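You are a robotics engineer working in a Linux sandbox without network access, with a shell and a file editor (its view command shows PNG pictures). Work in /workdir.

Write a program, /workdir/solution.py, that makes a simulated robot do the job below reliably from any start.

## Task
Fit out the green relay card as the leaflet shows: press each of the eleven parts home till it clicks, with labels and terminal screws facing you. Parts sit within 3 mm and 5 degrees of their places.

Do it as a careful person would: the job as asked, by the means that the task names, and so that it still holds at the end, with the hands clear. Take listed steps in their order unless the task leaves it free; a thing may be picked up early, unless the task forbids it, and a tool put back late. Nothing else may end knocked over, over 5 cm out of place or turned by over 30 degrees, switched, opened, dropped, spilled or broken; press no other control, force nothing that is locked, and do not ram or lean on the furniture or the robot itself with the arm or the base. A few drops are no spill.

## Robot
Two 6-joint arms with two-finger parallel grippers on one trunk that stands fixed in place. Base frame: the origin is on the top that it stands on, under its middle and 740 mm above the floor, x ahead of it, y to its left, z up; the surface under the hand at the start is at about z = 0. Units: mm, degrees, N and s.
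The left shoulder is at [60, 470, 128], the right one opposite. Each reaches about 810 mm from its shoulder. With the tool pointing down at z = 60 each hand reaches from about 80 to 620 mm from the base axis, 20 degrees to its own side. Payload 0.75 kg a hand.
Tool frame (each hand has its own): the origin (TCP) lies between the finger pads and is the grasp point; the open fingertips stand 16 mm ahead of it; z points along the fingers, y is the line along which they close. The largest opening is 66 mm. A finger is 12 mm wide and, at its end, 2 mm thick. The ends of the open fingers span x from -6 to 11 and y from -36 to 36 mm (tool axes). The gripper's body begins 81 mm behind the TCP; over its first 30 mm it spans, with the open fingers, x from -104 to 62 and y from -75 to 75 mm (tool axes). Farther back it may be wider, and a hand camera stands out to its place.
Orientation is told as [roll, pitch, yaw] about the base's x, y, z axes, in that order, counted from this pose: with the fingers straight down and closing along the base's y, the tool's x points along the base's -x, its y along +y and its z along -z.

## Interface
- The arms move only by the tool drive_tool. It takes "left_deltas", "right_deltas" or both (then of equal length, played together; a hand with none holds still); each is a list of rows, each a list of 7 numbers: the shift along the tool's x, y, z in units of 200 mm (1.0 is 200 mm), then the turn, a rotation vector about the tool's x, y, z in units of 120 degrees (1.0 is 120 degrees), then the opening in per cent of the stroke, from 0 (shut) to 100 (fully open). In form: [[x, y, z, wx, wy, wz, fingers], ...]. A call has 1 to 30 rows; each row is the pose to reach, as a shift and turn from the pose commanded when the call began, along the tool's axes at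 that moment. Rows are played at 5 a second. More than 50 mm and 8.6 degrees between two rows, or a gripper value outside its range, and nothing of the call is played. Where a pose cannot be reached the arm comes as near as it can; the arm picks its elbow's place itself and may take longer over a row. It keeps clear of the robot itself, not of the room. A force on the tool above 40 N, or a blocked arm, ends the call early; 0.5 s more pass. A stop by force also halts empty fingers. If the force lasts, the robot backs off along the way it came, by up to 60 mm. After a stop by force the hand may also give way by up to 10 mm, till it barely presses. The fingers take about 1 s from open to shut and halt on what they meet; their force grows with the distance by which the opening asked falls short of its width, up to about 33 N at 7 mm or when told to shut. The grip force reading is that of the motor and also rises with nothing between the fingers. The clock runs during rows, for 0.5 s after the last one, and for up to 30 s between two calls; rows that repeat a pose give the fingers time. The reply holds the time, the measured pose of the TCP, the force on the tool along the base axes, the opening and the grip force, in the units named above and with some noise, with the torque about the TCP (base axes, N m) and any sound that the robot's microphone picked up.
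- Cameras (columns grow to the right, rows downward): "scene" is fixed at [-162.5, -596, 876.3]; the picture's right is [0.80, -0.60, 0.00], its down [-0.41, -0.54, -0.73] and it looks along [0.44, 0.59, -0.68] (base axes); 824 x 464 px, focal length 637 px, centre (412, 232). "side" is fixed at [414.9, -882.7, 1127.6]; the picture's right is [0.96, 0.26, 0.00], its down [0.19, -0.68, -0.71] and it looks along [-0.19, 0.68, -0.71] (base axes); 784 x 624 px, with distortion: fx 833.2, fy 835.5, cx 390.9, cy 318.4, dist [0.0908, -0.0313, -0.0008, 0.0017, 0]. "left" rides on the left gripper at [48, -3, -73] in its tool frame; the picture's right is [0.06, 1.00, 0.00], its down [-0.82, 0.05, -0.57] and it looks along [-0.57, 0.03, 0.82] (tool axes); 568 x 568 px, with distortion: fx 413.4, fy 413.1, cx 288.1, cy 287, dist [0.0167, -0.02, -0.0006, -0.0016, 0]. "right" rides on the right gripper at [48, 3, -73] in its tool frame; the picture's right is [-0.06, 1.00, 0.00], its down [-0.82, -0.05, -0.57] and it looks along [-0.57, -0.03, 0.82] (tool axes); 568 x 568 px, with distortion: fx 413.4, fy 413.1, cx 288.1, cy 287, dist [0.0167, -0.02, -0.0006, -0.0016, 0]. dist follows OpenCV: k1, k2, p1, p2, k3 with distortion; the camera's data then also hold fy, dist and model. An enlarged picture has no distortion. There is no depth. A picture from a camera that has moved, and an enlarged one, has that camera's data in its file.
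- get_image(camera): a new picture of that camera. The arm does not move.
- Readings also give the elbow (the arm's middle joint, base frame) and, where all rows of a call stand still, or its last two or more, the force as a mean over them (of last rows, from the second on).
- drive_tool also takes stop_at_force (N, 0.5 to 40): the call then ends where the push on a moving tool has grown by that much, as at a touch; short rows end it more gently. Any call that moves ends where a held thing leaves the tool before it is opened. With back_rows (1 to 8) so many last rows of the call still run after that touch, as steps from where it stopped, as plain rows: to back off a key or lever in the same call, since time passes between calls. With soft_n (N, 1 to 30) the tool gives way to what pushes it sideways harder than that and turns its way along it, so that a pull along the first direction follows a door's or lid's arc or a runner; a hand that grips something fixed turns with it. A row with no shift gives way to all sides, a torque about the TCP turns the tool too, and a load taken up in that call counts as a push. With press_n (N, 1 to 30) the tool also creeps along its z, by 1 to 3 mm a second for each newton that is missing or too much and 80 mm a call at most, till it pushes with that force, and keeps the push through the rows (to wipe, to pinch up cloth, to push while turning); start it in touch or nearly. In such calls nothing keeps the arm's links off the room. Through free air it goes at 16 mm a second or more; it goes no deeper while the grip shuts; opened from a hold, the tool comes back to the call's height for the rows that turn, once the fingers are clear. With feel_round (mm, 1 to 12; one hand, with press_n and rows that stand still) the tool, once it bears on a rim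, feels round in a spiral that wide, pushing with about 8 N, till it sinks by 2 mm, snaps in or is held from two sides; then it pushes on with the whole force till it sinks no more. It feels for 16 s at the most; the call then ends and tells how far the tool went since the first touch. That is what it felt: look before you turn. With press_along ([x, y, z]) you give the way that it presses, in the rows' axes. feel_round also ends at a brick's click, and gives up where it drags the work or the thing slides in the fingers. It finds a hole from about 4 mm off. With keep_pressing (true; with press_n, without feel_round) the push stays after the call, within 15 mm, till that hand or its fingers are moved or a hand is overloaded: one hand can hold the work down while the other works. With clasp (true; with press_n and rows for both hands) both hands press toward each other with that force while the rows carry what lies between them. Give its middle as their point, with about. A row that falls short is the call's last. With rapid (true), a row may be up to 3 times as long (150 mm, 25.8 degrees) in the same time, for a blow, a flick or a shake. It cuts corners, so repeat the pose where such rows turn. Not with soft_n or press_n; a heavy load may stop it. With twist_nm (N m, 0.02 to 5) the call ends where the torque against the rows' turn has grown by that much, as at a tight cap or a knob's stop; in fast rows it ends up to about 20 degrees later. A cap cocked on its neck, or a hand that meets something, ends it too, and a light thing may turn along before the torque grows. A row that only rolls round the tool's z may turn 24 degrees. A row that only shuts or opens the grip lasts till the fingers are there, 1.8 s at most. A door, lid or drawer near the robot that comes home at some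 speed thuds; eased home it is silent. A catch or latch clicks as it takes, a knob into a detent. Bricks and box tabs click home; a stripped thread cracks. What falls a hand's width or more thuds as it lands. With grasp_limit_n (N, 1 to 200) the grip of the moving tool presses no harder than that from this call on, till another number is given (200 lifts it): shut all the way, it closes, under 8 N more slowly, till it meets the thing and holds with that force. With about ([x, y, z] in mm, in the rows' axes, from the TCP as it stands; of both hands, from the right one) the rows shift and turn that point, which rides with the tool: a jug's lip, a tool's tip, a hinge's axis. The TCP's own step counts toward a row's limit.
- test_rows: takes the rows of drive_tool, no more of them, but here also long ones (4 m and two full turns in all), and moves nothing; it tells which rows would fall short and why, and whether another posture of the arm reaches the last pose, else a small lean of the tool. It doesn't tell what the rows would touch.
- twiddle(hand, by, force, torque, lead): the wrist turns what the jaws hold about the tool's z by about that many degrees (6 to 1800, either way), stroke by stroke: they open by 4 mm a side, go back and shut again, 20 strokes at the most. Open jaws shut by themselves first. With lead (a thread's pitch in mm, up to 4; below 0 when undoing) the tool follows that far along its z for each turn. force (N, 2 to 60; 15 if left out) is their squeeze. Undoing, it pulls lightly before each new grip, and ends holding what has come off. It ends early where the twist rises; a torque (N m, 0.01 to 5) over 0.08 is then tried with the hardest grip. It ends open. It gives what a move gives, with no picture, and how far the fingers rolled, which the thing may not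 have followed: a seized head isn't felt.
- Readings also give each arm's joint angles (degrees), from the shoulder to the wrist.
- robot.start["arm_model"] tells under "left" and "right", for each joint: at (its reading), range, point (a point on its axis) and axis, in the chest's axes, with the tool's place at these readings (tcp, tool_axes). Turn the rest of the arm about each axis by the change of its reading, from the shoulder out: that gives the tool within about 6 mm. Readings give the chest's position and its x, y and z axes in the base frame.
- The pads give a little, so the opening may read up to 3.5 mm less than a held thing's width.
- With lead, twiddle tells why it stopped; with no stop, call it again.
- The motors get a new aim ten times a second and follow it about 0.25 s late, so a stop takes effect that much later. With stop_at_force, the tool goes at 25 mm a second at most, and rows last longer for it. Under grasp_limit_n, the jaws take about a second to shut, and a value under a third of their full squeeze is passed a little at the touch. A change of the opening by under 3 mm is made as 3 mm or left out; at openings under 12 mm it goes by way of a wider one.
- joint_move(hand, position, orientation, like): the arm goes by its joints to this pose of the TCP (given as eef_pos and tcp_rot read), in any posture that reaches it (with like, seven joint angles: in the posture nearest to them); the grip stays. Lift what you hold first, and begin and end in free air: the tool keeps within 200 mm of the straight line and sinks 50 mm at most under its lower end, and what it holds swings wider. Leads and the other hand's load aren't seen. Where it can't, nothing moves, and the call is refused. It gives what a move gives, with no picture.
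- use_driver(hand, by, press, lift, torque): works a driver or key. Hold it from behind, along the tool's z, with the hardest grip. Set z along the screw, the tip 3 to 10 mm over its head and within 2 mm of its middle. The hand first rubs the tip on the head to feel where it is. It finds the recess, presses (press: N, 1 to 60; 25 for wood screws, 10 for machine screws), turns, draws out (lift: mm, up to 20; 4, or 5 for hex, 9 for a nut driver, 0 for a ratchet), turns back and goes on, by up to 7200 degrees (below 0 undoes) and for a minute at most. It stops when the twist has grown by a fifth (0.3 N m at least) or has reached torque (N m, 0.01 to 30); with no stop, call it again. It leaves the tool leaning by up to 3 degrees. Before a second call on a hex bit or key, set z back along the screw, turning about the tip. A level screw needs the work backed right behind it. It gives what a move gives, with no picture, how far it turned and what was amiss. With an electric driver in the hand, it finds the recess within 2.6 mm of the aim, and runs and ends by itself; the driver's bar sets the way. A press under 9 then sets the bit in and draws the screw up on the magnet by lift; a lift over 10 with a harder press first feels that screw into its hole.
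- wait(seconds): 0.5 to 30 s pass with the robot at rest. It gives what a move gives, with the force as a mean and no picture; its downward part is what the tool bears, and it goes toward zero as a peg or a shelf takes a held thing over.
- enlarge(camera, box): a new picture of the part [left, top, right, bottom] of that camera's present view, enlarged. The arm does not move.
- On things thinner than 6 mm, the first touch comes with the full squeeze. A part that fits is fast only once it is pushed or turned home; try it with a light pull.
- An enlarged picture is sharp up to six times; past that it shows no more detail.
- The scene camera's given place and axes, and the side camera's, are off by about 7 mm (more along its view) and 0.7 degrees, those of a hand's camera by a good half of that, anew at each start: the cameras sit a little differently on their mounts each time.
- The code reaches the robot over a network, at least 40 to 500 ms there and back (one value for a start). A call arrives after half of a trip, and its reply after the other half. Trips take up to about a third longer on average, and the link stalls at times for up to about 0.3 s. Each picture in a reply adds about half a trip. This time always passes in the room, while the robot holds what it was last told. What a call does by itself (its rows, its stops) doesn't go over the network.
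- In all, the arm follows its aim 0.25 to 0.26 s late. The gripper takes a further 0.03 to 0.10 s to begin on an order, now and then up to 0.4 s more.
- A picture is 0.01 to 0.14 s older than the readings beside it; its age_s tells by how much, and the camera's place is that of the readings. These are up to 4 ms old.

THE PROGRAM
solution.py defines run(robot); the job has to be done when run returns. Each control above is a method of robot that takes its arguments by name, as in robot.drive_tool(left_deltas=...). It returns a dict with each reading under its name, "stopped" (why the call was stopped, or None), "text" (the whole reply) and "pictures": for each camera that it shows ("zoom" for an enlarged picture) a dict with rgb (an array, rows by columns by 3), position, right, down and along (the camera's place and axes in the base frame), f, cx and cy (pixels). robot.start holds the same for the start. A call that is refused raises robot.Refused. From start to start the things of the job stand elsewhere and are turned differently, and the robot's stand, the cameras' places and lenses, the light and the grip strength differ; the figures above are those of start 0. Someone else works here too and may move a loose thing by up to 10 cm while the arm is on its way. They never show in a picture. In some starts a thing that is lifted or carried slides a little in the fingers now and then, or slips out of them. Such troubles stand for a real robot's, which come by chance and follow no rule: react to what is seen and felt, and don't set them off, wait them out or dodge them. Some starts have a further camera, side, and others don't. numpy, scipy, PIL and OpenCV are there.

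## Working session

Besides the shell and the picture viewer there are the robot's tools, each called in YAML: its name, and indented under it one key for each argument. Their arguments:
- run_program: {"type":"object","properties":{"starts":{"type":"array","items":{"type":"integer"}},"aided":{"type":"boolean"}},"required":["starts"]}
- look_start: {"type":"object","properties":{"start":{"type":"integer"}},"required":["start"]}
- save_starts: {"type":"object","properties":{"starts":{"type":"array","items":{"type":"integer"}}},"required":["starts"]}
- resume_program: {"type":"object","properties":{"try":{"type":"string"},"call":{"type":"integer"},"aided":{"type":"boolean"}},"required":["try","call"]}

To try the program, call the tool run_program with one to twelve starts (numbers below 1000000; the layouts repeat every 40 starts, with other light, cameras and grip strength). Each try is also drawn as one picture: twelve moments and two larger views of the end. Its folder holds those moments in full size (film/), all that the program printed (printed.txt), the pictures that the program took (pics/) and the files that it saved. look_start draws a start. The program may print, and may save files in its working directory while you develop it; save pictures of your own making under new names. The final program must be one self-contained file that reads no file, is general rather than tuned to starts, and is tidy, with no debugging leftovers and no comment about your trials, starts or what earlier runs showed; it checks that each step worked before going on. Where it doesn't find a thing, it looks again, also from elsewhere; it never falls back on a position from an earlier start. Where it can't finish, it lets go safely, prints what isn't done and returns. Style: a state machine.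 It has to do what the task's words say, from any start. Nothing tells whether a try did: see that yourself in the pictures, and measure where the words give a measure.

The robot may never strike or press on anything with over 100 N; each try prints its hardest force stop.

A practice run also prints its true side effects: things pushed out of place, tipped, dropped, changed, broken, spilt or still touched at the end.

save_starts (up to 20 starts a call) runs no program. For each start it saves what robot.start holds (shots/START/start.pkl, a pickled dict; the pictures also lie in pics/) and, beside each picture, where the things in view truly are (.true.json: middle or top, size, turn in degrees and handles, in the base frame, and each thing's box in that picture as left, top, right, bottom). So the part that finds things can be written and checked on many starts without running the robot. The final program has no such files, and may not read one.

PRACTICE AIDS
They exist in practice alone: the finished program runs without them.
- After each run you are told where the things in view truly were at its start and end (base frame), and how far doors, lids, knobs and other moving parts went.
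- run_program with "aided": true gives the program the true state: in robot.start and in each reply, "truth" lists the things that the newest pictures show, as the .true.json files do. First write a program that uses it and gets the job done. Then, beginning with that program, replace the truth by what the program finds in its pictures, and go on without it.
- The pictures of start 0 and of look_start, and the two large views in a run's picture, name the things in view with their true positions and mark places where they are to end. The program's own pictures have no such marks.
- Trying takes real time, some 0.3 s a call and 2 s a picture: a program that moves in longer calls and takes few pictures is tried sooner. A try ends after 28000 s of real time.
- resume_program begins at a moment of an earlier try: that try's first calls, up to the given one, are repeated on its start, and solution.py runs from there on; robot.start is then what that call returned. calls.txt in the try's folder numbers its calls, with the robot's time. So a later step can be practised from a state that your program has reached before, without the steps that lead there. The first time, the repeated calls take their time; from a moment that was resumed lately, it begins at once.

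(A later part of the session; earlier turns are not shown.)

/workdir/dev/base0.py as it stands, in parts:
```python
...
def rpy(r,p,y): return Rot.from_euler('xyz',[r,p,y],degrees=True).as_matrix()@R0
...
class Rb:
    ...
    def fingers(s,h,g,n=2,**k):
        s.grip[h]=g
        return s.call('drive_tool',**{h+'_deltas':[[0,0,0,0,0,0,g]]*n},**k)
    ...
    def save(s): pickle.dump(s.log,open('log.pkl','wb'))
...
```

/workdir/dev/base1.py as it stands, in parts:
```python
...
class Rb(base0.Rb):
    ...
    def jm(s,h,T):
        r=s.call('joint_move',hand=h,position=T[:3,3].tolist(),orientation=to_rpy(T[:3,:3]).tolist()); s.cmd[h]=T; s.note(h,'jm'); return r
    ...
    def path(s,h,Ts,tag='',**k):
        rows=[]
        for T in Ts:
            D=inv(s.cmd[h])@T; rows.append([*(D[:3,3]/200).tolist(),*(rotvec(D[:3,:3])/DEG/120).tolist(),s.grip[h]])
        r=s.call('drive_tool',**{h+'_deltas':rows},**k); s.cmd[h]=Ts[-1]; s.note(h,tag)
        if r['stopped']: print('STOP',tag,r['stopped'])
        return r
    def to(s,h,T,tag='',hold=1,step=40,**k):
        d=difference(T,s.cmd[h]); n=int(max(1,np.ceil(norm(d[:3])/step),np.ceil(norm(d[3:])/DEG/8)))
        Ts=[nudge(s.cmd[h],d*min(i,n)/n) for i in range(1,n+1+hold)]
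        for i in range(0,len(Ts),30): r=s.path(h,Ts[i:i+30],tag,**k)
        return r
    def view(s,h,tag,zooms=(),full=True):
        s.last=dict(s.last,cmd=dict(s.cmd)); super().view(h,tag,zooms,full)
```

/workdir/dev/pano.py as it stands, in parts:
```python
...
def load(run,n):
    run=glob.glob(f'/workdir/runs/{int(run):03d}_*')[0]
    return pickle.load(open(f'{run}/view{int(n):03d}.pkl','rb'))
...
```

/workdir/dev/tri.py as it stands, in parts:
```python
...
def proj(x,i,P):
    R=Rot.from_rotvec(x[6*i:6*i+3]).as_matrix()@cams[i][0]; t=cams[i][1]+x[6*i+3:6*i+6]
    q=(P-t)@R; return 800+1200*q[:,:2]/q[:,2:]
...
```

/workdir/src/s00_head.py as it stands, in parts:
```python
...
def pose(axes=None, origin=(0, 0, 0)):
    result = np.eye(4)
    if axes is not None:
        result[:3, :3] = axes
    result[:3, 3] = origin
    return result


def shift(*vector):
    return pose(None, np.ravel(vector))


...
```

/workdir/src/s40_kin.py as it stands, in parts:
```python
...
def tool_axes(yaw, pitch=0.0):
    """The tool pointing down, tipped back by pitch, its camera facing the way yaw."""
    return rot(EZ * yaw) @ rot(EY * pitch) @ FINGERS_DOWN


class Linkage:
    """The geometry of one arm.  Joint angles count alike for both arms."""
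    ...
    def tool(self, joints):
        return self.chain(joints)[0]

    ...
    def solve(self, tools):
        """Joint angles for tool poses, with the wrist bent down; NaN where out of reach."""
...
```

```bash
cd /workdir; cat dev/base0.py dev/base1.py dev/tile.py dev/pano.py; cat solution.py
```

```text
import numpy as np, time, pickle, os
from scipy.spatial.transform import Rotation as Rot
R0=np.diag([-1.,1,-1])
def rotv(v): return Rot.from_rotvec(v).as_matrix()
def logr(R): return Rot.from_matrix(R).as_rotvec()
def rpy(r,p,y): return Rot.from_euler('xyz',[r,p,y],degrees=True).as_matrix()@R0
def to_rpy(R): return Rot.from_matrix(R@R0).as_euler('xyz',degrees=True)
class Rb:
    def __init__(s,robot):
        s.r=robot; s.last=robot.start; s.grip={'left':100,'right':100}; s.log=[]; s.n=0
    def pose(s,h): return np.array(s.last[h+'_eef_pos']),rpy(*s.last[h+'_tcp_rot'])
    def call(s,name,**k):
        r=getattr(s.r,name)(**k); s.n+=1
        if 'left_eef_pos' in r: s.last=r
        s.log.append((s.n,name,k,{a:b for a,b in r.items() if a not in('pictures',)},{a:b for a,b in s.last.items() if a not in('pictures','truth','text')}))
        return r
    def rows(s,h,p,R,step=40,astep=8,hold=1):
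        p0,Ra=s.pose(h)
        d=Ra.T@(np.array(p,float)-p0); w=np.degrees(logr(Ra.T@R))
        n=int(max(1,np.ceil(np.linalg.norm(d)/step),np.ceil(np.linalg.norm(w)/astep)))
        return [[*(d*min(i,n)/n/200),*(w*min(i,n)/n/120),s.grip[h]] for i in range(1,n+1+hold)]
    def go(s,h,p,R,it=1,step=40,**k):
        for _ in range(it):
            rows=s.rows(h,p,R,step)
            while len(rows)>30:
                r=s.call('drive_tool',**{h+'_deltas':rows[:30]},**k); rows=s.rows(h,p,R,step)
                if r['stopped']: print('STOP',r['stopped']); return r
            r=s.call('drive_tool',**{h+'_deltas':[[float(x) for x in q] for q in rows]},**k)
            if r['stopped']: print('STOP',r['stopped']); break
        return r
    def fingers(s,h,g,n=2,**k):
        s.grip[h]=g
        return s.call('drive_tool',**{h+'_deltas':[[0,0,0,0,0,0,g]]*n},**k)
    def img(s,c): return s.call('get_image',camera=c)['pictures'][c]
    def zoom(s,c,u,v,half): return s.call('enlarge',camera=c,box=[int(u-half),int(v-half),int(u+half),int(v+half)])['pictures']['zoom']
    def proj(s,h,P):
        p,R=s.pose(h); q=R.T@(np.array(P,float)-p); sg=1 if h=='left' else -1
        q=q-[48,-3*sg,-73]; r=np.array([.06*sg,1,0]);d=np.array([-.82,.05*sg,-.57]);a=np.array([-.57,.03*sg,.82])
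        return 288+413*q@r/(q@a),287+413*q@d/(q@a),q@a
    def save(s): pickle.dump(s.log,open('log.pkl','wb'))
    def view(s,h,tag,zooms=(),full=True):
        pics=[s.img(h)] if full else []
        for z in zooms: pics.append(s.zoom(h,*z))
        s.nv=getattr(s,'nv',0)+1
        pickle.dump({'tag':tag,'hand':h,'pics':pics,'state':{a:b for a,b in s.last.items() if a not in('pictures','text')}},open(f'view{s.nv:03d}.pkl','wb'))
    def lookat(s,h,P,dist,yaw,pitch,it=1):
        R=Rot.from_euler('z',yaw,degrees=True).as_matrix()@rpy(0,pitch,0)
        sg=1 if h=='left' else -1
        a=np.array([-.57,.03*sg,.82]); c=np.array([48,-3*sg,-73])
        p=np.array(P,float)-R@(c+a*dist)
        return s.go(h,p,R,it)
import sys; sys.path[:0]=['/workdir/src','/workdir/dev']
from s40_kin import *
import base0,pickle,time
from base0 import rpy,to_rpy
np.set_printoptions(precision=2,suppress=True,linewidth=170)
class Rb(base0.Rb):
    def __init__(s,robot):
        super().__init__(robot)
        s.L={h:Linkage(robot.start['arm_model'][h],robot.start['chest position']) for h in('left','right')}
        s.cmd={h:pose(s.pose(h)[1],s.pose(h)[0]) for h in s.L}
    def jm(s,h,T):
        r=s.call('joint_move',hand=h,position=T[:3,3].tolist(),orientation=to_rpy(T[:3,:3]).tolist()); s.cmd[h]=T; s.note(h,'jm'); return r
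    def note(s,h,tag): s.log[-1]+=(tag,h,s.cmd[h].copy())
    def path(s,h,Ts,tag='',**k):
        rows=[]
        for T in Ts:
            D=inv(s.cmd[h])@T; rows.append([*(D[:3,3]/200).tolist(),*(rotvec(D[:3,:3])/DEG/120).tolist(),s.grip[h]])
        r=s.call('drive_tool',**{h+'_deltas':rows},**k); s.cmd[h]=Ts[-1]; s.note(h,tag)
        if r['stopped']: print('STOP',tag,r['stopped'])
        return r
    def to(s,h,T,tag='',hold=1,step=40,**k):
        d=difference(T,s.cmd[h]); n=int(max(1,np.ceil(norm(d[:3])/step),np.ceil(norm(d[3:])/DEG/8)))
        Ts=[nudge(s.cmd[h],d*min(i,n)/n) for i in range(1,n+1+hold)]
        for i in range(0,len(Ts),30): r=s.path(h,Ts[i:i+30],tag,**k)
        return r
    def view(s,h,tag,zooms=(),full=True):
        s.last=dict(s.last,cmd=dict(s.cmd)); super().view(h,tag,zooms,full)
import sys,cv2,numpy as np,glob,pickle
# usage: tile.py run cols scale view[.pic] ...
run=glob.glob(f'/workdir/runs/{int(sys.argv[1]):03d}_*')[0]; cols=int(sys.argv[2]); sc=float(sys.argv[3])
ims=[]
for n in sys.argv[4:]:
    a=n.split('.'); v=pickle.load(open(f'{run}/view{int(a[0]):03d}.pkl','rb'))
    for k,p in enumerate(v['pics']):
        if len(a)>1 and k!=int(a[1]): continue
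        im=p['rgb'][:,:,::-1].copy()
        im=cv2.resize(im,None,fx=sc,fy=sc,interpolation=cv2.INTER_AREA if sc<1 else cv2.INTER_CUBIC)
        cv2.putText(im,f'{a[0]}.{k}',(5,20),0,.6,(0,0,255),2); ims.append(im)
H=max(i.shape[0] for i in ims);W=max(i.shape[1] for i in ims)
ims=[cv2.copyMakeBorder(i,0,H-i.shape[0],0,W-i.shape[1],0) for i in ims]
while len(ims)%cols: ims.append(ims[0]*0)
cv2.imwrite('/workdir/v/a.png',np.vstack([np.hstack(ims[i:i+cols]) for i in range(0,len(ims),cols)]))
import sys,cv2,numpy as np,glob,pickle
def load(run,n):
    run=glob.glob(f'/workdir/runs/{int(run):03d}_*')[0]
    return pickle.load(open(f'{run}/view{int(n):03d}.pkl','rb'))
def pano(v,f=1200,size=1600):
    out=np.zeros((size,size,3),np.uint8)
    for p in v['pics']:
        s=f/p['f']; M=np.array([[s,0,size/2-s*p['cx']],[0,s,size/2-s*p['cy']]])
        cv2.warpAffine(p['rgb'][:,:,::-1].copy(),M,(size,size),dst=out,borderMode=cv2.BORDER_TRANSPARENT)
    return out
if __name__=='__main__':
    v=load(sys.argv[1],sys.argv[2]); o=pano(v)
    a=[int(x) for x in sys.argv[3:5]] or [0,1600]
    cv2.imwrite('/workdir/v/a.png',o[a[0]:a[1]])
    print({k:x for k,x in v['pics'][1].items() if k!='rgb'})
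import sys; sys.path.insert(0,'/workdir/dev')
from base1 import *
def run(robot):
    b=Rb(robot); t=time.time(); h='left'; L=b.L[h]
    T0=pose(tool_axes(-90*DEG),(250,150,75))
    b.jm(h,shift(0,0,100)@T0); b.to(h,T0,'down')
    for i in range(4): b.call('wait',seconds=0.5 if i<3 else 5); b.note(h,'wait')
    q0=L.solve(T0)
    for j in range(6):
        for a in list(np.arange(.3,1.6,.3))+list(np.arange(1.2,-1.6,-.3))+list(np.arange(-1.2,.1,.3)):
            b.to(h,L.tool(q0+np.eye(6)[j]*a*DEG),f'sweep{j}')
    print('sweep',time.time()-t)
    for j in range(6):
        for a in (3,0,-3,0):
            b.to(h,L.tool(q0+np.eye(6)[j]*a*DEG*(.7 if j in(1,2) else 1)),f'back{j}',hold=2); b.view(h,f'back{j}')
    print('back',time.time()-t)
    rng=np.random.default_rng(0)
    for i in range(24):
        while 1:
            yaw=rng.uniform(-200,90)*DEG; R=rot(np.r_[rng.normal(0,.45,2),0]*(i%3>0))@tool_axes(yaw)
            look=R@[-.5,0,.86]; T=pose(R,np.array([255,80,20])-look*rng.uniform(70,170)+np.r_[rng.normal(0,20,2),0]); q=L.solve(T)
            if np.isfinite(q).all() and (q>L.limits[:,0]+.15).all() and (q<L.limits[:,1]-.15).all() and T[2,3]>95 and R[2,2]<-.65 and look[2]<-.55 and q[2]>.6 and q[4]>.4 and apply(T,[-110,0,-130])[0]<470: break
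        try: b.jm(h,shift(0,0,40)@T)
        except robot.Refused as e: print(e); continue
        b.to(h,T,'rand',hold=2); b.view(h,'rand')
    print('rand',time.time()-t)
    T1=pose(tool_axes(-90*DEG),(222,150,45))
    b.jm(h,shift(0,0,100)@T1); b.to(h,T1,'down')
    for g in (100,60,30,0):
        b.fingers(h,g); b.view(h,f'grip{g}',[(284,250,150)]); print(g,b.last['left_finger_gap'],b.last['left_finger_force'])
    for d in (0,5,10,15,20,25,30,35,40,30,20,10,0):
        r=b.to(h,shift(0,0,-d)@T1,'press',hold=3,step=3); b.view(h,'press'); print(d,r['left_eef_pos'],r['left_tcp_rot'],r['left_contact_force'],r['left_moment'])
    print(r['text'])
    b.save()
```

View /workdir/start0/pics/000_side.png

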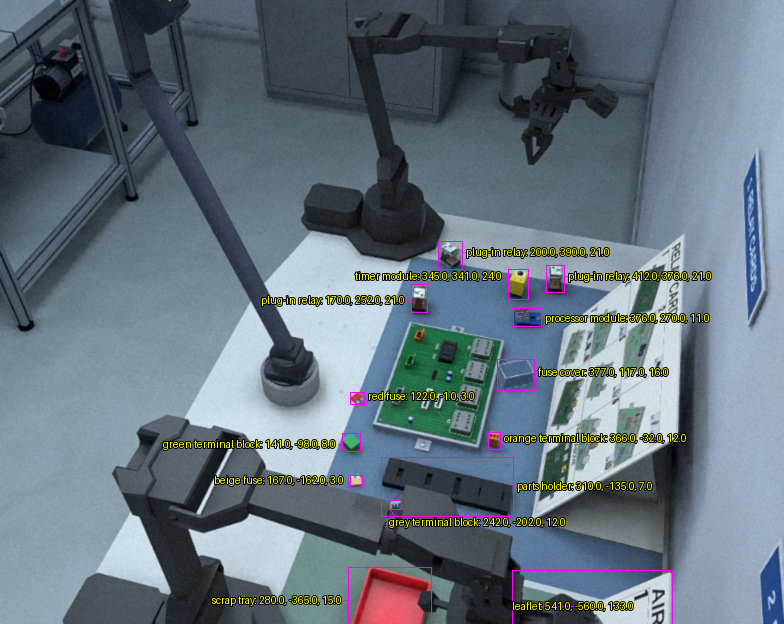

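```bash
cd /workdir; ls shots/0 shots/0/pics; python -c "
import json
d=json.load(open('shots/0/pics/000_side.true.json'))
for t in (d if isinstance(d,list) else d.get('things',d)): print(t)
"; cat dev/ba.py dev/an3.py; python dev/tile.py 6 4 0.6 58 59 60 61
```

```text
shots/0:
pics
start.pkl

shots/0/pics:
000_left.json
000_left.png
000_left.true.json
000_right.json
000_right.png
000_right.true.json
000_scene.json
000_scene.png
000_scene.true.json
000_side.json
000_side.png
000_side.true.json
{'name': 'plug-in relay', 'centre': [412.0, 376.0, 21.0], 'size': [36.0, 28.0, 42.0], 'yaw': -79.0, 'tilt': 0, 'foot_top_z': [0.0, 42.0], 'box': [546, 265, 564, 292]}
{'name': 'plug-in relay', 'centre': [170.0, 252.0, 21.0], 'size': [36.0, 28.0, 42.0], 'yaw': 99.0, 'tilt': 0, 'foot_top_z': [0.0, 42.0], 'box': [411, 284, 427, 312]}
{'name': 'plug-in relay', 'centre': [200.0, 390.0, 21.0], 'size': [36.0, 28.0, 42.0], 'yaw': -32.0, 'tilt': 0, 'foot_top_z': [0.0, 42.0], 'box': [438, 241, 462, 269]}
{'name': 'timer module', 'centre': [345.0, 341.0, 24.0], 'size': [36.0, 28.0, 47.0], 'yaw': 84.0, 'tilt': 0, 'foot_top_z': [0.0, 47.0], 'box': [508, 269, 528, 299]}
{'name': 'processor module', 'centre': [376.0, 270.0, 11.0], 'size': [52.0, 32.0, 22.0], 'yaw': 11.0, 'tilt': 0, 'foot_top_z': [0.0, 22.0], 'box': [513, 308, 541, 326]}
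{'name': 'orange terminal block', 'centre': [366.0, -32.0, 12.0], 'size': [15.0, 15.0, 24.0], 'yaw': -176.0, 'tilt': 0, 'foot_top_z': [0.0, 25.0], 'box': [488, 432, 500, 449]}
{'name': 'green terminal block', 'centre': [141.0, -98.0, 8.0], 'size': [20.0, 15.0, 24.0], 'yaw': -123.0, 'tilt': 90, 'foot_top_z': [0.0, 15.0], 'box': [342, 433, 360, 451]}
{'name': 'grey terminal block', 'centre': [242.0, -202.0, 12.0], 'size': [30.0, 15.0, 24.0], 'yaw': -157.0, 'tilt': 0, 'foot_top_z': [0.0, 25.0], 'box': [389, 500, 401, 509]}
{'name': 'red fuse', 'centre': [122.0, -1.0, 3.0], 'size': [5.0, 19.0, 19.0], 'yaw': 149.0, 'tilt': 90, 'foot_top_z': [0.0, 5.0], 'box': [350, 392, 364, 404]}
{'name': 'beige fuse', 'centre': [167.0, -162.0, 3.0], 'size': [5.0, 19.0, 19.0], 'yaw': -67.0, 'tilt': 90, 'foot_top_z': [0.0, 5.0], 'box': [350, 475, 362, 487]}
{'name': 'fuse cover', 'centre': [377.0, 117.0, 16.0], 'size': [53.0, 33.0, 31.0], 'yaw': 30.0, 'tilt': 0, 'foot_top_z': [0.0, 31.0], 'box': [497, 359, 534, 390]}
{'name': 'clogged element', 'centre': [390.0, -440.0, 18.0], 'size': [30.0, 30.0, 36.0], 'yaw': 90.0, 'tilt': 0, 'foot_top_z': [0.0, 36.0]}
{'name': 'leaflet', 'centre': [541.0, -560.0, 133.0], 'size': [420.0, 193.0, 265.0], 'yaw': -90.0, 'tilt': 0, 'foot_top_z': [0.0, 265.0], 'box': [512, 570, 672, 641]}
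{'name': 'scrap tray', 'centre': [280.0, -365.0, 15.0], 'size': [110.0, 90.0, 30.0], 'yaw': -90.0, 'tilt': 0, 'foot_top_z': [0.0, 30.0], 'box': [348, 567, 431, 638]}
{'name': 'parts holder', 'centre': [310.0, -135.0, 7.0], 'size': [48.0, 200.0, 13.0], 'yaw': -90.0, 'tilt': 0, 'foot_top_z': [0.0, 13.0], 'box': [381, 457, 513, 516]}
import sys; sys.path.insert(0,'/workdir/src')
from s30_vision import *
from pano import load,pano
np.set_printoptions(precision=2,suppress=True,linewidth=170)
def cam_of(p):
    R=np.stack([p['right'],p['down'],p['along']],1); u,_,vt=np.linalg.svd(R)
    return pose(u@vt,p['position'])
def mkview(v,skip_full=False):
    pics=v['pics'][1:] if skip_full and len(v['pics'])>1 else v['pics']
    return View(cam_of(v['pics'][0]),[Picture(p) for p in pics])
def draw(view,items,k=-1,sc=1,spacing=1.,reach=None):
    pic=view.pictures[k]; im=cv2.resize(pic.rgb[:,:,::-1].copy(),None,fx=sc,fy=sc,interpolation=cv2.INTER_CUBIC)
    for shape,frame in items:
        o=view.outline(shape,frame,spacing)
        if not len(o.points): continue
        uv=(pic.pixels(apply(inv(view.camera)@frame,o.points))+.5)*sc-.5
        ok=np.ones(len(uv),bool)
        if reach:
            pl,m,g=find_edges(view,frame,o,reach); e=dot(pl,apply(frame,o.points)-view.camera[:3,3]); ok=(m>.2)&(np.abs(e)<np.hypot(.3,.7*g))
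        for q,good in zip(uv,ok):
            cv2.circle(im,(int(q[0]*16),int(q[1]*16)),14,(0,255,255) if good else (255,0,255),-1,cv2.LINE_AA,4)
    return im
def sheet(ims,cols,path='/workdir/v/a.png',sc=1):
    H=max(i.shape[0] for i in ims);W=max(i.shape[1] for i in ims)
    ims=[cv2.copyMakeBorder(i,0,H-i.shape[0],0,W-i.shape[1],0) for i in ims]
    while len(ims)%cols: ims.append(ims[0]*0)
    o=np.vstack([np.hstack(ims[i:i+cols]) for i in range(0,len(ims),cols)])
    cv2.imwrite(path,cv2.resize(o,None,fx=sc,fy=sc,interpolation=cv2.INTER_AREA))
def bundle(build,par,free,views,frames,reaches,spacing,sd=1.5,prior=None):
    par=dict(par); par0=dict(par); free=list(free); n=len(free)
    for reach in reaches:
        sh=build(par); G=sh.edge_table()[0]
        dG=np.array([(build({**par,k:par[k]+.01}).edge_table()[0]-G)[:,:2]/.01 for k in free])
        rows=[]
        for i,(v,fr) in enumerate(zip(views,frames)):
            fr=frames[i]=fit_shape([v],sh,fr,[reach],spacing,belief(20,.2) if prior is None else prior).frame
            o=v.outline(sh,fr,spacing); pl,m,g=find_edges(v,fr,o,reach)
            arms=o.points@fr[:3,:3].T; e=dot(pl,arms+fr[:3,3]-v.camera[:3,3])
            dP=dG[:,o.edge,0]*(1-o.share)[None,:,None]+dG[:,o.edge,1]*o.share[None,:,None]
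            J=np.zeros((len(e),n+6*len(views)),np.float32); J[:,:n]=np.einsum('kni,ni->nk',dP,pl@fr[:3,:3]); J[:,n+6*i:n+6*i+6]=np.c_[pl,np.cross(arms,pl)]
            rows.append((J,e,np.clip((m-.08)/.4,0,1)**2/(np.hypot(.6*g,.08)*np.where(o.crease,2,1))**2,g))
        J,e,w0,g=(np.concatenate(c) for c in zip(*rows)); x=np.zeros(J.shape[1])
        Pr=np.r_[np.full(n,sd**-2.),np.tile([1e-3]*3+[10]*3,len(views))]; x0=np.r_[[par[k]-par0[k] for k in free],np.zeros(6*len(views))]
        for s in (1,.7,.5,.35,.35):
            r=e+J@x; w=w0/(1+(r/np.maximum(s*reach,.7*g))**2)**2
            H=(J.T*w)@J+np.diag(Pr); x=-np.linalg.solve(H,J.T@(w*e)+Pr*x0)
        for k,d in zip(free,x): par[k]+=d
        for i in range(len(views)): frames[i]=nudge(frames[i],x[n+6*i:n+6*i+6])
        r=e+J@x
    print('n',len(e),'rms',np.sqrt((w*r*r).sum()/w.sum()),'inl',np.mean((np.abs(r)<.25)&(w0>1)))
    sdv=np.sqrt(np.diag(np.linalg.inv(H)))*3
    print(', '.join(f'{k}={par[k]:.2f}'+(f'(±{s:.1f})' if s>.1 else '') for k,s in zip(free,sdv)))
    return par
from base1 import *
st=pickle.load(open('/workdir/shots/0/start.pkl','rb')); L=Linkage(st['arm_model']['left'],st['chest position'])
out=pickle.load(open('cal0.pkl','rb'))
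M=nudge(inv(out[-1]['T'])@out[-1]['cam'],np.mean([difference(inv(o['T'])@o['cam'],inv(out[-1]['T'])@out[-1]['cam']) for o in out[-12:]],0))
for o in out: o['qc']=L.solve(o['cam']@inv(M))
D=[o for o in out if o['tag'][:4] in('card','back','rand') and o['quality']>.55]
def grav(q):
    T,P,A=L.chain(q); ms=[(2,(P[1]+P[2])/2,.8),(3,(P[2]+P[3])/2,.75),(6,P[3]+T[:3,:3]@[-10,0,70],.9)]
    return np.array([sum(m*9.81e-3*np.cross(c-P[j],-EZ)@A[j] for k,c,m in ms if k>j) for j in range(6)])
def model(x,q,mode):
    g=grav(q); return q+x[:6]*DEG+(x[15:21]*g*DEG if mode>0 else 0)+(x[21:27]*np.tanh(g/.05)*DEG if mode>1 else 0)
def res(x,mode,D):
    C=pose(rot([0,0,-np.pi/2+x[8]*DEG]),(255.5+x[6],69+x[7],0)); Mm=nudge(M,x[9:15]*[1,1,1,DEG,DEG,DEG])
    return np.array([difference(C@o['incard']@inv(Mm),L.tool(model(x,o['qc'],mode))) for o in D])
for mode in(0,1,2):
    r=least_squares(lambda x:np.r_[(res(x,mode,D)*[1,1,1,150,150,150]).ravel(),x/np.r_[[3]*6,[2,2,.3],[4]*3,[.4]*3,[3]*12]],np.zeros(27),loss='soft_l1'); e=res(r.x,mode,D)
    print(mode,'off',r.x[:6],'card',r.x[6:9],'mount',r.x[9:15],'comp',r.x[15:21],'play',r.x[21:],'\n  rms',e.std(0)*[1,1,1,57,57,57])
for o,d in zip(D,e): print(o['tag'],(o['qc']/DEG).round(1),np.linalg.solve(L.jacobian(o['qc']),d)/DEG,grav(o['qc'])[3:])
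```

View /workdir/v/a.png

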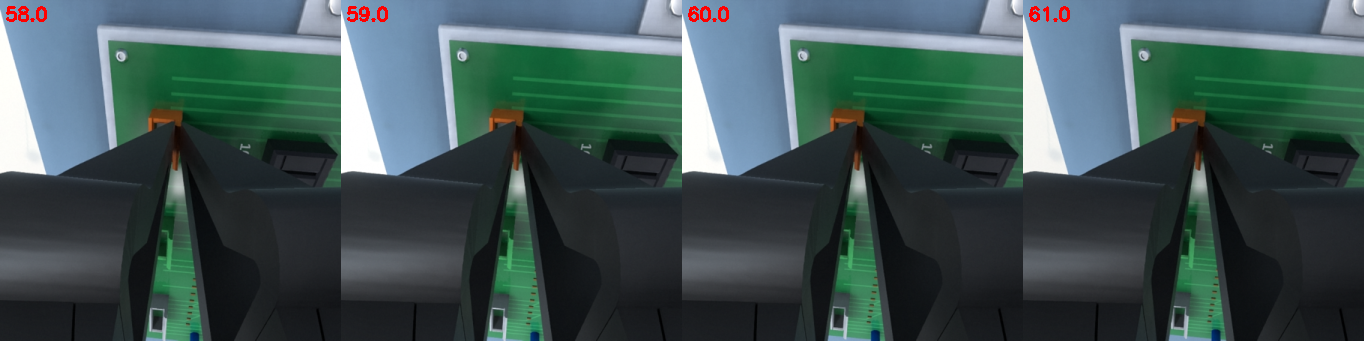

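```bash
cd /workdir; cat > solution.py <<'EOF'
import sys; sys.path.insert(0,'/workdir/dev')
from base1 import *
def run(robot):
    b=Rb(robot); t=time.time(); h='left'; L=b.L[h]
    # finger pictures
    Rr=tool_axes(90*DEG,35*DEG); cam=np.array([230,-30,400.])
    b.jm('right',pose(Rr,cam-Rr@[48,3,-73]))
    for roll,g in ((0,100),(0,40),(0,0),(90,100),(-90,0),(170,0),(170,50)):
        T=pose(tool_axes(-70*DEG,-88*DEG)@rot(EZ*roll*DEG),(230,-50,170))
        try: b.jm(h,T)
        except robot.Refused as e: print(e); continue
        b.fingers(h,g,3)
        u,v,_=b.proj('right',b.pose(h)[0]-b.pose(h)[1][:,2]*30)
        b.view('right',f'f{roll}_{g}',[(u,v,125)])
    b.jm('right',pose(tool_axes(0),(300,-470,250)))
    T0=pose(tool_axes(-90*DEG,20*DEG),(70,250,100))
    b.jm(h,shift(0,0,100)@T0); b.to(h,T0)
    for g in (100,75,50,25,10,0):
        b.fingers(h,g,3); b.view(h,f'own{g}',[(284,250,150)]); print(g,b.last['left_finger_gap'],b.last['left_finger_force'])
    T0=pose(tool_axes(-90*DEG),(250,100,90))
    b.to(h,shift(0,0,60)@T0); b.to(h,T0,'down',hold=2)
    q0=L.solve(T0); rng=np.random.default_rng(0)
    for j in (0,3,4,2,1):
        e=np.eye(6)[j]*DEG
        for i in range(8):
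            d=rng.uniform(-.5,.5)
            b.path(h,[L.tool(q0+e*a) for a in (d-2,d-2,d,d,d)],f'reap{j}')
        for i in range(8):
            d=rng.uniform(-.5,.5)
            b.path(h,[L.tool(q0+e*(d+a)) for a in (1.5,-1.35,1.2,-1.05,.9,-.75,.6,-.45,.3,-.15,0,0)],f'dith{j}')
        for a in (.4,.5,.6,.7,.8,.9,1,1.2,-.4,-.5,-.6,-.7,-.8,-.9,-1,-1.2):
            q=L.solve(pose(b.pose(h)[1],b.pose(h)[0])); c=(q-q0)[j]/DEG-[0,.7,.3,0,0,0][j]
            b.path(h,[L.tool(q0+e*x) for x in (c,c+a,c,c)],f'pulse{j}_{a}')
        b.to(h,T0,'home')
    print(time.time()-t)
    b.save()
EOF
```

```text
(no output)
```

run_program:
  starts: [0]
  aided: true

```text
start 0: the program crashed; ended at 0 s after 1 calls; force stops 0; side effects: none; picture: runs/007_start0/film.png
truly, at the start (base frame, mm): plug-in relay middle [412.0, 376.0, 21.0], turned -79.0 degrees; plug-in relay middle [170.0, 252.0, 21.0], turned 99.0 degrees; plug-in relay middle [200.0, 390.0, 21.0], turned -32.0 degrees; timer module middle [345.0, 341.0, 24.0], turned 84.0 degrees; processor module middle [376.0, 270.0, 11.0], turned 11.0 degrees; orange terminal block middle [366.0, -32.0, 12.0], turned -176.0 degrees; green terminal block middle [141.0, -98.0, 8.0], turned -123.0 degrees; grey terminal block middle [242.0, -202.0, 12.0], turned -157.0 degrees; red fuse middle [122.0, -1.0, 3.0], turned 149.0 degrees; beige fuse middle [167.0, -162.0, 3.0], turned -67.0 degrees; fuse cover middle [377.0, 117.0, 16.0], turned 30.0 degrees; clogged element middle [390.0, -440.0, 18.0], turned 90.0 degrees; leaflet middle [541.0, -560.0, 133.0], turned -90.0 degrees; scrap tray middle [280.0, -365.0, 15.0], turned -90.0 degrees; parts holder middle [310.0, -135.0, 7.0], turned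 -90.0 degrees
truly, at the end (base frame, mm): plug-in relay middle [412.0, 376.0, 21.0], turned -79.0 degrees; plug-in relay middle [170.0, 252.0, 21.0], turned 99.0 degrees; plug-in relay middle [200.0, 390.0, 21.0], turned -32.0 degrees; timer module middle [345.0, 341.0, 24.0], turned 84.0 degrees; processor module middle [376.0, 270.0, 11.0], turned 11.0 degrees; orange terminal block middle [366.0, -32.0, 12.0], turned -176.0 degrees; green terminal block middle [141.0, -98.0, 8.0], turned -123.0 degrees; grey terminal block middle [242.0, -202.0, 12.0], turned -157.0 degrees; red fuse middle [122.0, -1.0, 3.0], turned 149.0 degrees; beige fuse middle [167.0, -162.0, 3.0], turned -67.0 degrees; fuse cover middle [377.0, 117.0, 16.0], turned 30.0 degrees; clogged element middle [390.0, -440.0, 18.0], turned 90.0 degrees; leaflet middle [541.0, -560.0, 133.0], turned -90.0 degrees; scrap tray middle [280.0, -365.0, 15.0], turned -90.0 degrees; parts holder middle [310.0, -135.0, 7.0], turned -90.0 degrees
Traceback (most recent call last):
  File "solution.py", line 7, in run
    b.jm('right',pose(Rr,cam-Rr@[48,3,-73]))
    ~~~~^^^^^^^^^^^^^^^^^^^^^^^^^^^^^^^^^^^^
  File "/workdir/dev/base1.py", line 12, in jm
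    r=s.call('joint_move',hand=h,position=T[:3,3].tolist(),orientation=to_rpy(T[:3,:3]).tolist()); s.cmd[h]=T; s.note(h,'jm'); return r
  File "/workdir/dev/base0.py", line 13, in call
    r=getattr(s.r,name)(**k); s.n+=1
Refused: it found no way there; nothing moved
```

run_program:
  starts: [0]
  aided: true

```text
start 0: the program crashed; ended at 0 s after 1 calls; force stops 0; side effects: none; picture: runs/008_start0/film.png
truly, at the start (base frame, mm): plug-in relay middle [412.0, 376.0, 21.0], turned -79.0 degrees; plug-in relay middle [170.0, 252.0, 21.0], turned 99.0 degrees; plug-in relay middle [200.0, 390.0, 21.0], turned -32.0 degrees; timer module middle [345.0, 341.0, 24.0], turned 84.0 degrees; processor module middle [376.0, 270.0, 11.0], turned 11.0 degrees; orange terminal block middle [366.0, -32.0, 12.0], turned -176.0 degrees; green terminal block middle [141.0, -98.0, 8.0], turned -123.0 degrees; grey terminal block middle [242.0, -202.0, 12.0], turned -157.0 degrees; red fuse middle [122.0, -1.0, 3.0], turned 149.0 degrees; beige fuse middle [167.0, -162.0, 3.0], turned -67.0 degrees; fuse cover middle [377.0, 117.0, 16.0], turned 30.0 degrees; clogged element middle [390.0, -440.0, 18.0], turned 90.0 degrees; leaflet middle [541.0, -560.0, 133.0], turned -90.0 degrees; scrap tray middle [280.0, -365.0, 15.0], turned -90.0 degrees; parts holder middle [310.0, -135.0, 7.0], turned -90.0 degrees
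truly, at the end (base frame, mm): plug-in relay middle [412.0, 376.0, 21.0], turned -79.0 degrees; plug-in relay middle [170.0, 252.0, 21.0], turned 99.0 degrees; plug-in relay middle [200.0, 390.0, 21.0], turned -32.0 degrees; timer module middle [345.0, 341.0, 24.0], turned 84.0 degrees; processor module middle [376.0, 270.0, 11.0], turned 11.0 degrees; orange terminal block middle [366.0, -32.0, 12.0], turned -176.0 degrees; green terminal block middle [141.0, -98.0, 8.0], turned -123.0 degrees; grey terminal block middle [242.0, -202.0, 12.0], turned -157.0 degrees; red fuse middle [122.0, -1.0, 3.0], turned 149.0 degrees; beige fuse middle [167.0, -162.0, 3.0], turned -67.0 degrees; fuse cover middle [377.0, 117.0, 16.0], turned 30.0 degrees; clogged element middle [390.0, -440.0, 18.0], turned 90.0 degrees; leaflet middle [541.0, -560.0, 133.0], turned -90.0 degrees; scrap tray middle [280.0, -365.0, 15.0], turned -90.0 degrees; parts holder middle [310.0, -135.0, 7.0], turned -90.0 degrees
Traceback (most recent call last):
  File "solution.py", line 7, in run
    b.jm('right',pose(Rr,cam-Rr@[48,3,-73]))
    ~~~~^^^^^^^^^^^^^^^^^^^^^^^^^^^^^^^^^^^^
  File "/workdir/dev/base1.py", line 12, in jm
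    r=s.call('joint_move',hand=h,position=T[:3,3].tolist(),orientation=to_rpy(T[:3,:3]).tolist()); s.cmd[h]=T; s.note(h,'jm'); return r
  File "/workdir/dev/base0.py", line 13, in call
    r=getattr(s.r,name)(**k); s.n+=1
Refused: it found no way there; nothing moved
```

```bash
cd /workdir/dev; python -c "
from base1 import *
st=pickle.load(open('/workdir/shots/0/start.pkl','rb')); L={h:Linkage(st['arm_model'][h],st['chest position']) for h in('left','right')}
print(L['left'].limits.T/DEG)
for p in (35,20,10,0,-20):
    Rr=tool_axes(90*DEG,p*DEG); cam=np.array([235,-190,120.])-Rr@[-.5,0,.86]*230
    print(p,cam,L['right'].solve(pose(Rr,cam-Rr@[48,3,-73]))/DEG)
for roll in (0,90,-90,170): print(L['left'].solve(pose(tool_axes(-76*DEG,-60*DEG)@rot(EZ*roll*DEG),(235,-215,110)))/DEG)
"
```

```text
[[-175. -104.    2. -175. -105. -175.]
 [ 175.   70.  178.  175.  126.  175.]]
35 [ 235.   -170.75  347.99] [ 66.58  18.05  66.33 -16.62 127.16 -29.75]
20 [ 235.   -230.41  345.2 ] [ 61.5    2.8   82.8  -10.12 111.82 -30.83]
10 [ 235.   -268.91  334.76] [ 56.63  -6.67  93.19  -5.6  101.8  -34.12]
0 [ 235.  -305.   317.8] [ 50.1  -15.38 103.21   0.    92.16 -39.9 ]
-20 [ 235.   -365.72  266.54] [ 30.77 -28.77 122.16  17.58  76.69 -61.81]
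[-75.55  43.44  65.05  -1.95  11.52   2.13]
[-75.55  43.44  65.05  -1.95  11.52  92.13]
[-75.55  43.44  65.05  -1.95  11.52 -87.87]
[-75.55  43.44  65.05  -1.95  11.52 172.13]
```

```bash
cd /workdir; sed -i 's/Rr=tool_axes(90\*DEG,35\*DEG); cam=np.array(\[230,-190,390.\])/Rr=tool_axes(100*DEG,0); cam=np.array([255,-325,335.])/; s/(235,-215,170))/(235,-215,110))/; s/tool_axes(-76\*DEG,-80\*DEG)/tool_axes(-76*DEG,-55*DEG)/; s/(u,v,125)/(u,v,110)/' solution.py
```

```text
(no output)
```

run_program:
  starts: [0]
  aided: true

```text
start 0: the program ran to its end; ended at 368 s after 217 calls; force stops 0; side effects: none; picture: runs/009_start0/film.png
truly, at the start (base frame, mm): plug-in relay middle [412.0, 376.0, 21.0], turned -79.0 degrees; plug-in relay middle [170.0, 252.0, 21.0], turned 99.0 degrees; plug-in relay middle [200.0, 390.0, 21.0], turned -32.0 degrees; timer module middle [345.0, 341.0, 24.0], turned 84.0 degrees; processor module middle [376.0, 270.0, 11.0], turned 11.0 degrees; orange terminal block middle [366.0, -32.0, 12.0], turned -176.0 degrees; green terminal block middle [141.0, -98.0, 8.0], turned -123.0 degrees; grey terminal block middle [242.0, -202.0, 12.0], turned -157.0 degrees; red fuse middle [122.0, -1.0, 3.0], turned 149.0 degrees; beige fuse middle [167.0, -162.0, 3.0], turned -67.0 degrees; fuse cover middle [377.0, 117.0, 16.0], turned 30.0 degrees; clogged element middle [390.0, -440.0, 18.0], turned 90.0 degrees; leaflet middle [541.0, -560.0, 133.0], turned -90.0 degrees; scrap tray middle [280.0, -365.0, 15.0], turned -90.0 degrees; parts holder middle [310.0, -135.0, 7.0], turned -90.0 degrees
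truly, at the end (base frame, mm): plug-in relay middle [412.0, 376.0, 21.0], turned -79.0 degrees; plug-in relay middle [170.0, 252.0, 21.0], turned 99.0 degrees; plug-in relay middle [200.0, 390.0, 21.0], turned -32.0 degrees; timer module middle [345.0, 341.0, 24.0], turned 84.0 degrees; processor module middle [376.0, 270.0, 11.0], turned 11.0 degrees; orange terminal block middle [366.0, -32.0, 12.0], turned -176.0 degrees; green terminal block middle [141.0, -98.0, 8.0], turned -123.0 degrees; grey terminal block middle [242.0, -202.0, 12.0], turned -157.0 degrees; red fuse middle [122.0, -1.0, 3.0], turned 149.0 degrees; beige fuse middle [167.0, -162.0, 3.0], turned -67.0 degrees; fuse cover middle [377.0, 117.0, 16.0], turned 30.0 degrees; clogged element middle [390.0, -440.0, 18.0], turned 90.0 degrees; scrap tray middle [280.0, -365.0, 15.0], turned -90.0 degrees; parts holder middle [310.0, -135.0, 7.0], turned -90.0 degrees; leaflet middle [543.0, 51.0, 133.0], turned -90.0 degrees; leaflet middle [541.0, -560.0, 133.0], turned -90.0 degrees
100 66.0 0.1
75 50.1 0.1
50 33.0 0.0
25 16.0 0.1
10 6.0 0.1
0 0.0 26.1
356.7994089126587
```

```bash
cd /workdir; python dev/tile.py 9 3 0.9 1.1 2.1 4.1 5.1 6.1 4.0; cd dev; cat > an4.py <<'EOF'
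from base1 import *
st=pickle.load(open('/workdir/shots/0/start.pkl','rb')); L=Linkage(st['arm_model']['left'],st['chest position'])
log=pickle.load(open('/workdir/runs/009_start0/log.pkl','rb'))
import collections
D=collections.defaultdict(list); prev=None
for e in log:
    if len(e)<8 or e[6]!='left': continue
    r=e[4]; q=L.solve(pose(rpy(*r['left_tcp_rot']),r['left_eef_pos'])); qc=L.solve(e[7]); tag=e[5]
    if tag[:4] in('reap','dith'): j=int(tag[4]); D[tag].append((q-qc)[j]/DEG); D[tag+'o'].append(np.abs(np.delete(q-prev,j)).max()/DEG)
    if tag[:5]=='pulse': j=int(tag[5]); D[tag[:6]].append((q-prev)[j]/DEG)
    prev=q
for k,v in D.items(): print(k,np.array(v))
EOF
python an4.py
```

```text
reap0 [-0.15 -0.19 -0.18 -0.31 -0.22 -0.14  0.04  0.07]
reap0o [0.3  0.21 0.11 0.06 0.2  0.14 0.21 0.13]
dith0 [-0.01 -0.11 -0.13 -0.18 -0.08 -0.14 -0.12 -0.24]
dith0o [0.16 0.07 0.14 0.14 0.49 0.16 0.49 0.33]
pulse0 [ 0.01  0.04  0.09 -0.07  0.07  0.08 -0.13  0.06 -0.14 -0.23 -0.25 -0.36 -0.25 -0.27 -0.27 -0.16]
reap3 [ 0.09 -0.28  0.01 -0.11 -0.3  -0.34 -0.16 -0.13]
reap3o [0.13 0.17 0.2  0.07 0.08 0.41 0.34 0.12]
dith3 [-0.1   0.08  0.1  -0.03 -0.07  0.06 -0.03 -0.02]
dith3o [0.07 0.14 0.09 0.21 0.19 0.16 0.2  0.14]
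pulse3 [ 0.    0.    0.09  0.19  0.49  0.19  0.39  0.19 -0.1  -0.05 -0.   -0.19 -0.1  -0.34 -0.29  0.05]
reap4 [-0.21 -0.36 -0.41 -0.18 -0.27 -0.14 -0.42  0.14]
reap4o [0.34 0.03 0.09 0.29 0.1  0.07 0.15 0.15]
dith4 [-0.05 -0.04  0.15  0.1  -0.13  0.03  0.13 -0.1 ]
dith4o [0.21 0.02 0.38 0.19 0.2  0.25 0.16 0.19]
pulse4 [-0.06  0.28  0.32  0.25  0.36  0.31  0.45  0.29 -0.14  0.02 -0.02  0.   -0.42 -0.43 -0.34 -0.41]
reap2 [0.42 0.4  0.56 0.31 0.35 0.11 0.27 0.32]
reap2o [0.67 0.23 0.24 0.09 0.23 0.33 0.11 0.23]
dith2 [0.13 0.69 0.51 0.36 0.43 0.58 0.47 0.36]
dith2o [0.34 0.48 0.31 0.22 0.21 0.05 0.19 0.44]
pulse2 [ 0.19 -0.05  0.19  0.03  0.38  0.46  0.36  0.57  0.11 -0.05  0.09  0.14  0.06  0.22 -0.14  0.  ]
reap1 [ 0.48  0.41  0.21  0.34  0.41  0.24  0.03 -0.08]
reap1o [0.16 0.14 0.05 0.23 0.25 0.25 0.16 0.38]
dith1 [0.9  0.73 0.97 1.05 0.95 0.93 1.03 1.  ]
dith1o [0.25 0.11 0.17 0.39 0.25 0.33 0.51 0.13]
pulse1 [ 0.    0.02  0.01 -0.06  0.22  0.12  0.03  0.33 -0.02  0.01 -0.03  0.06 -0.03  0.   -0.04  0.02]
```

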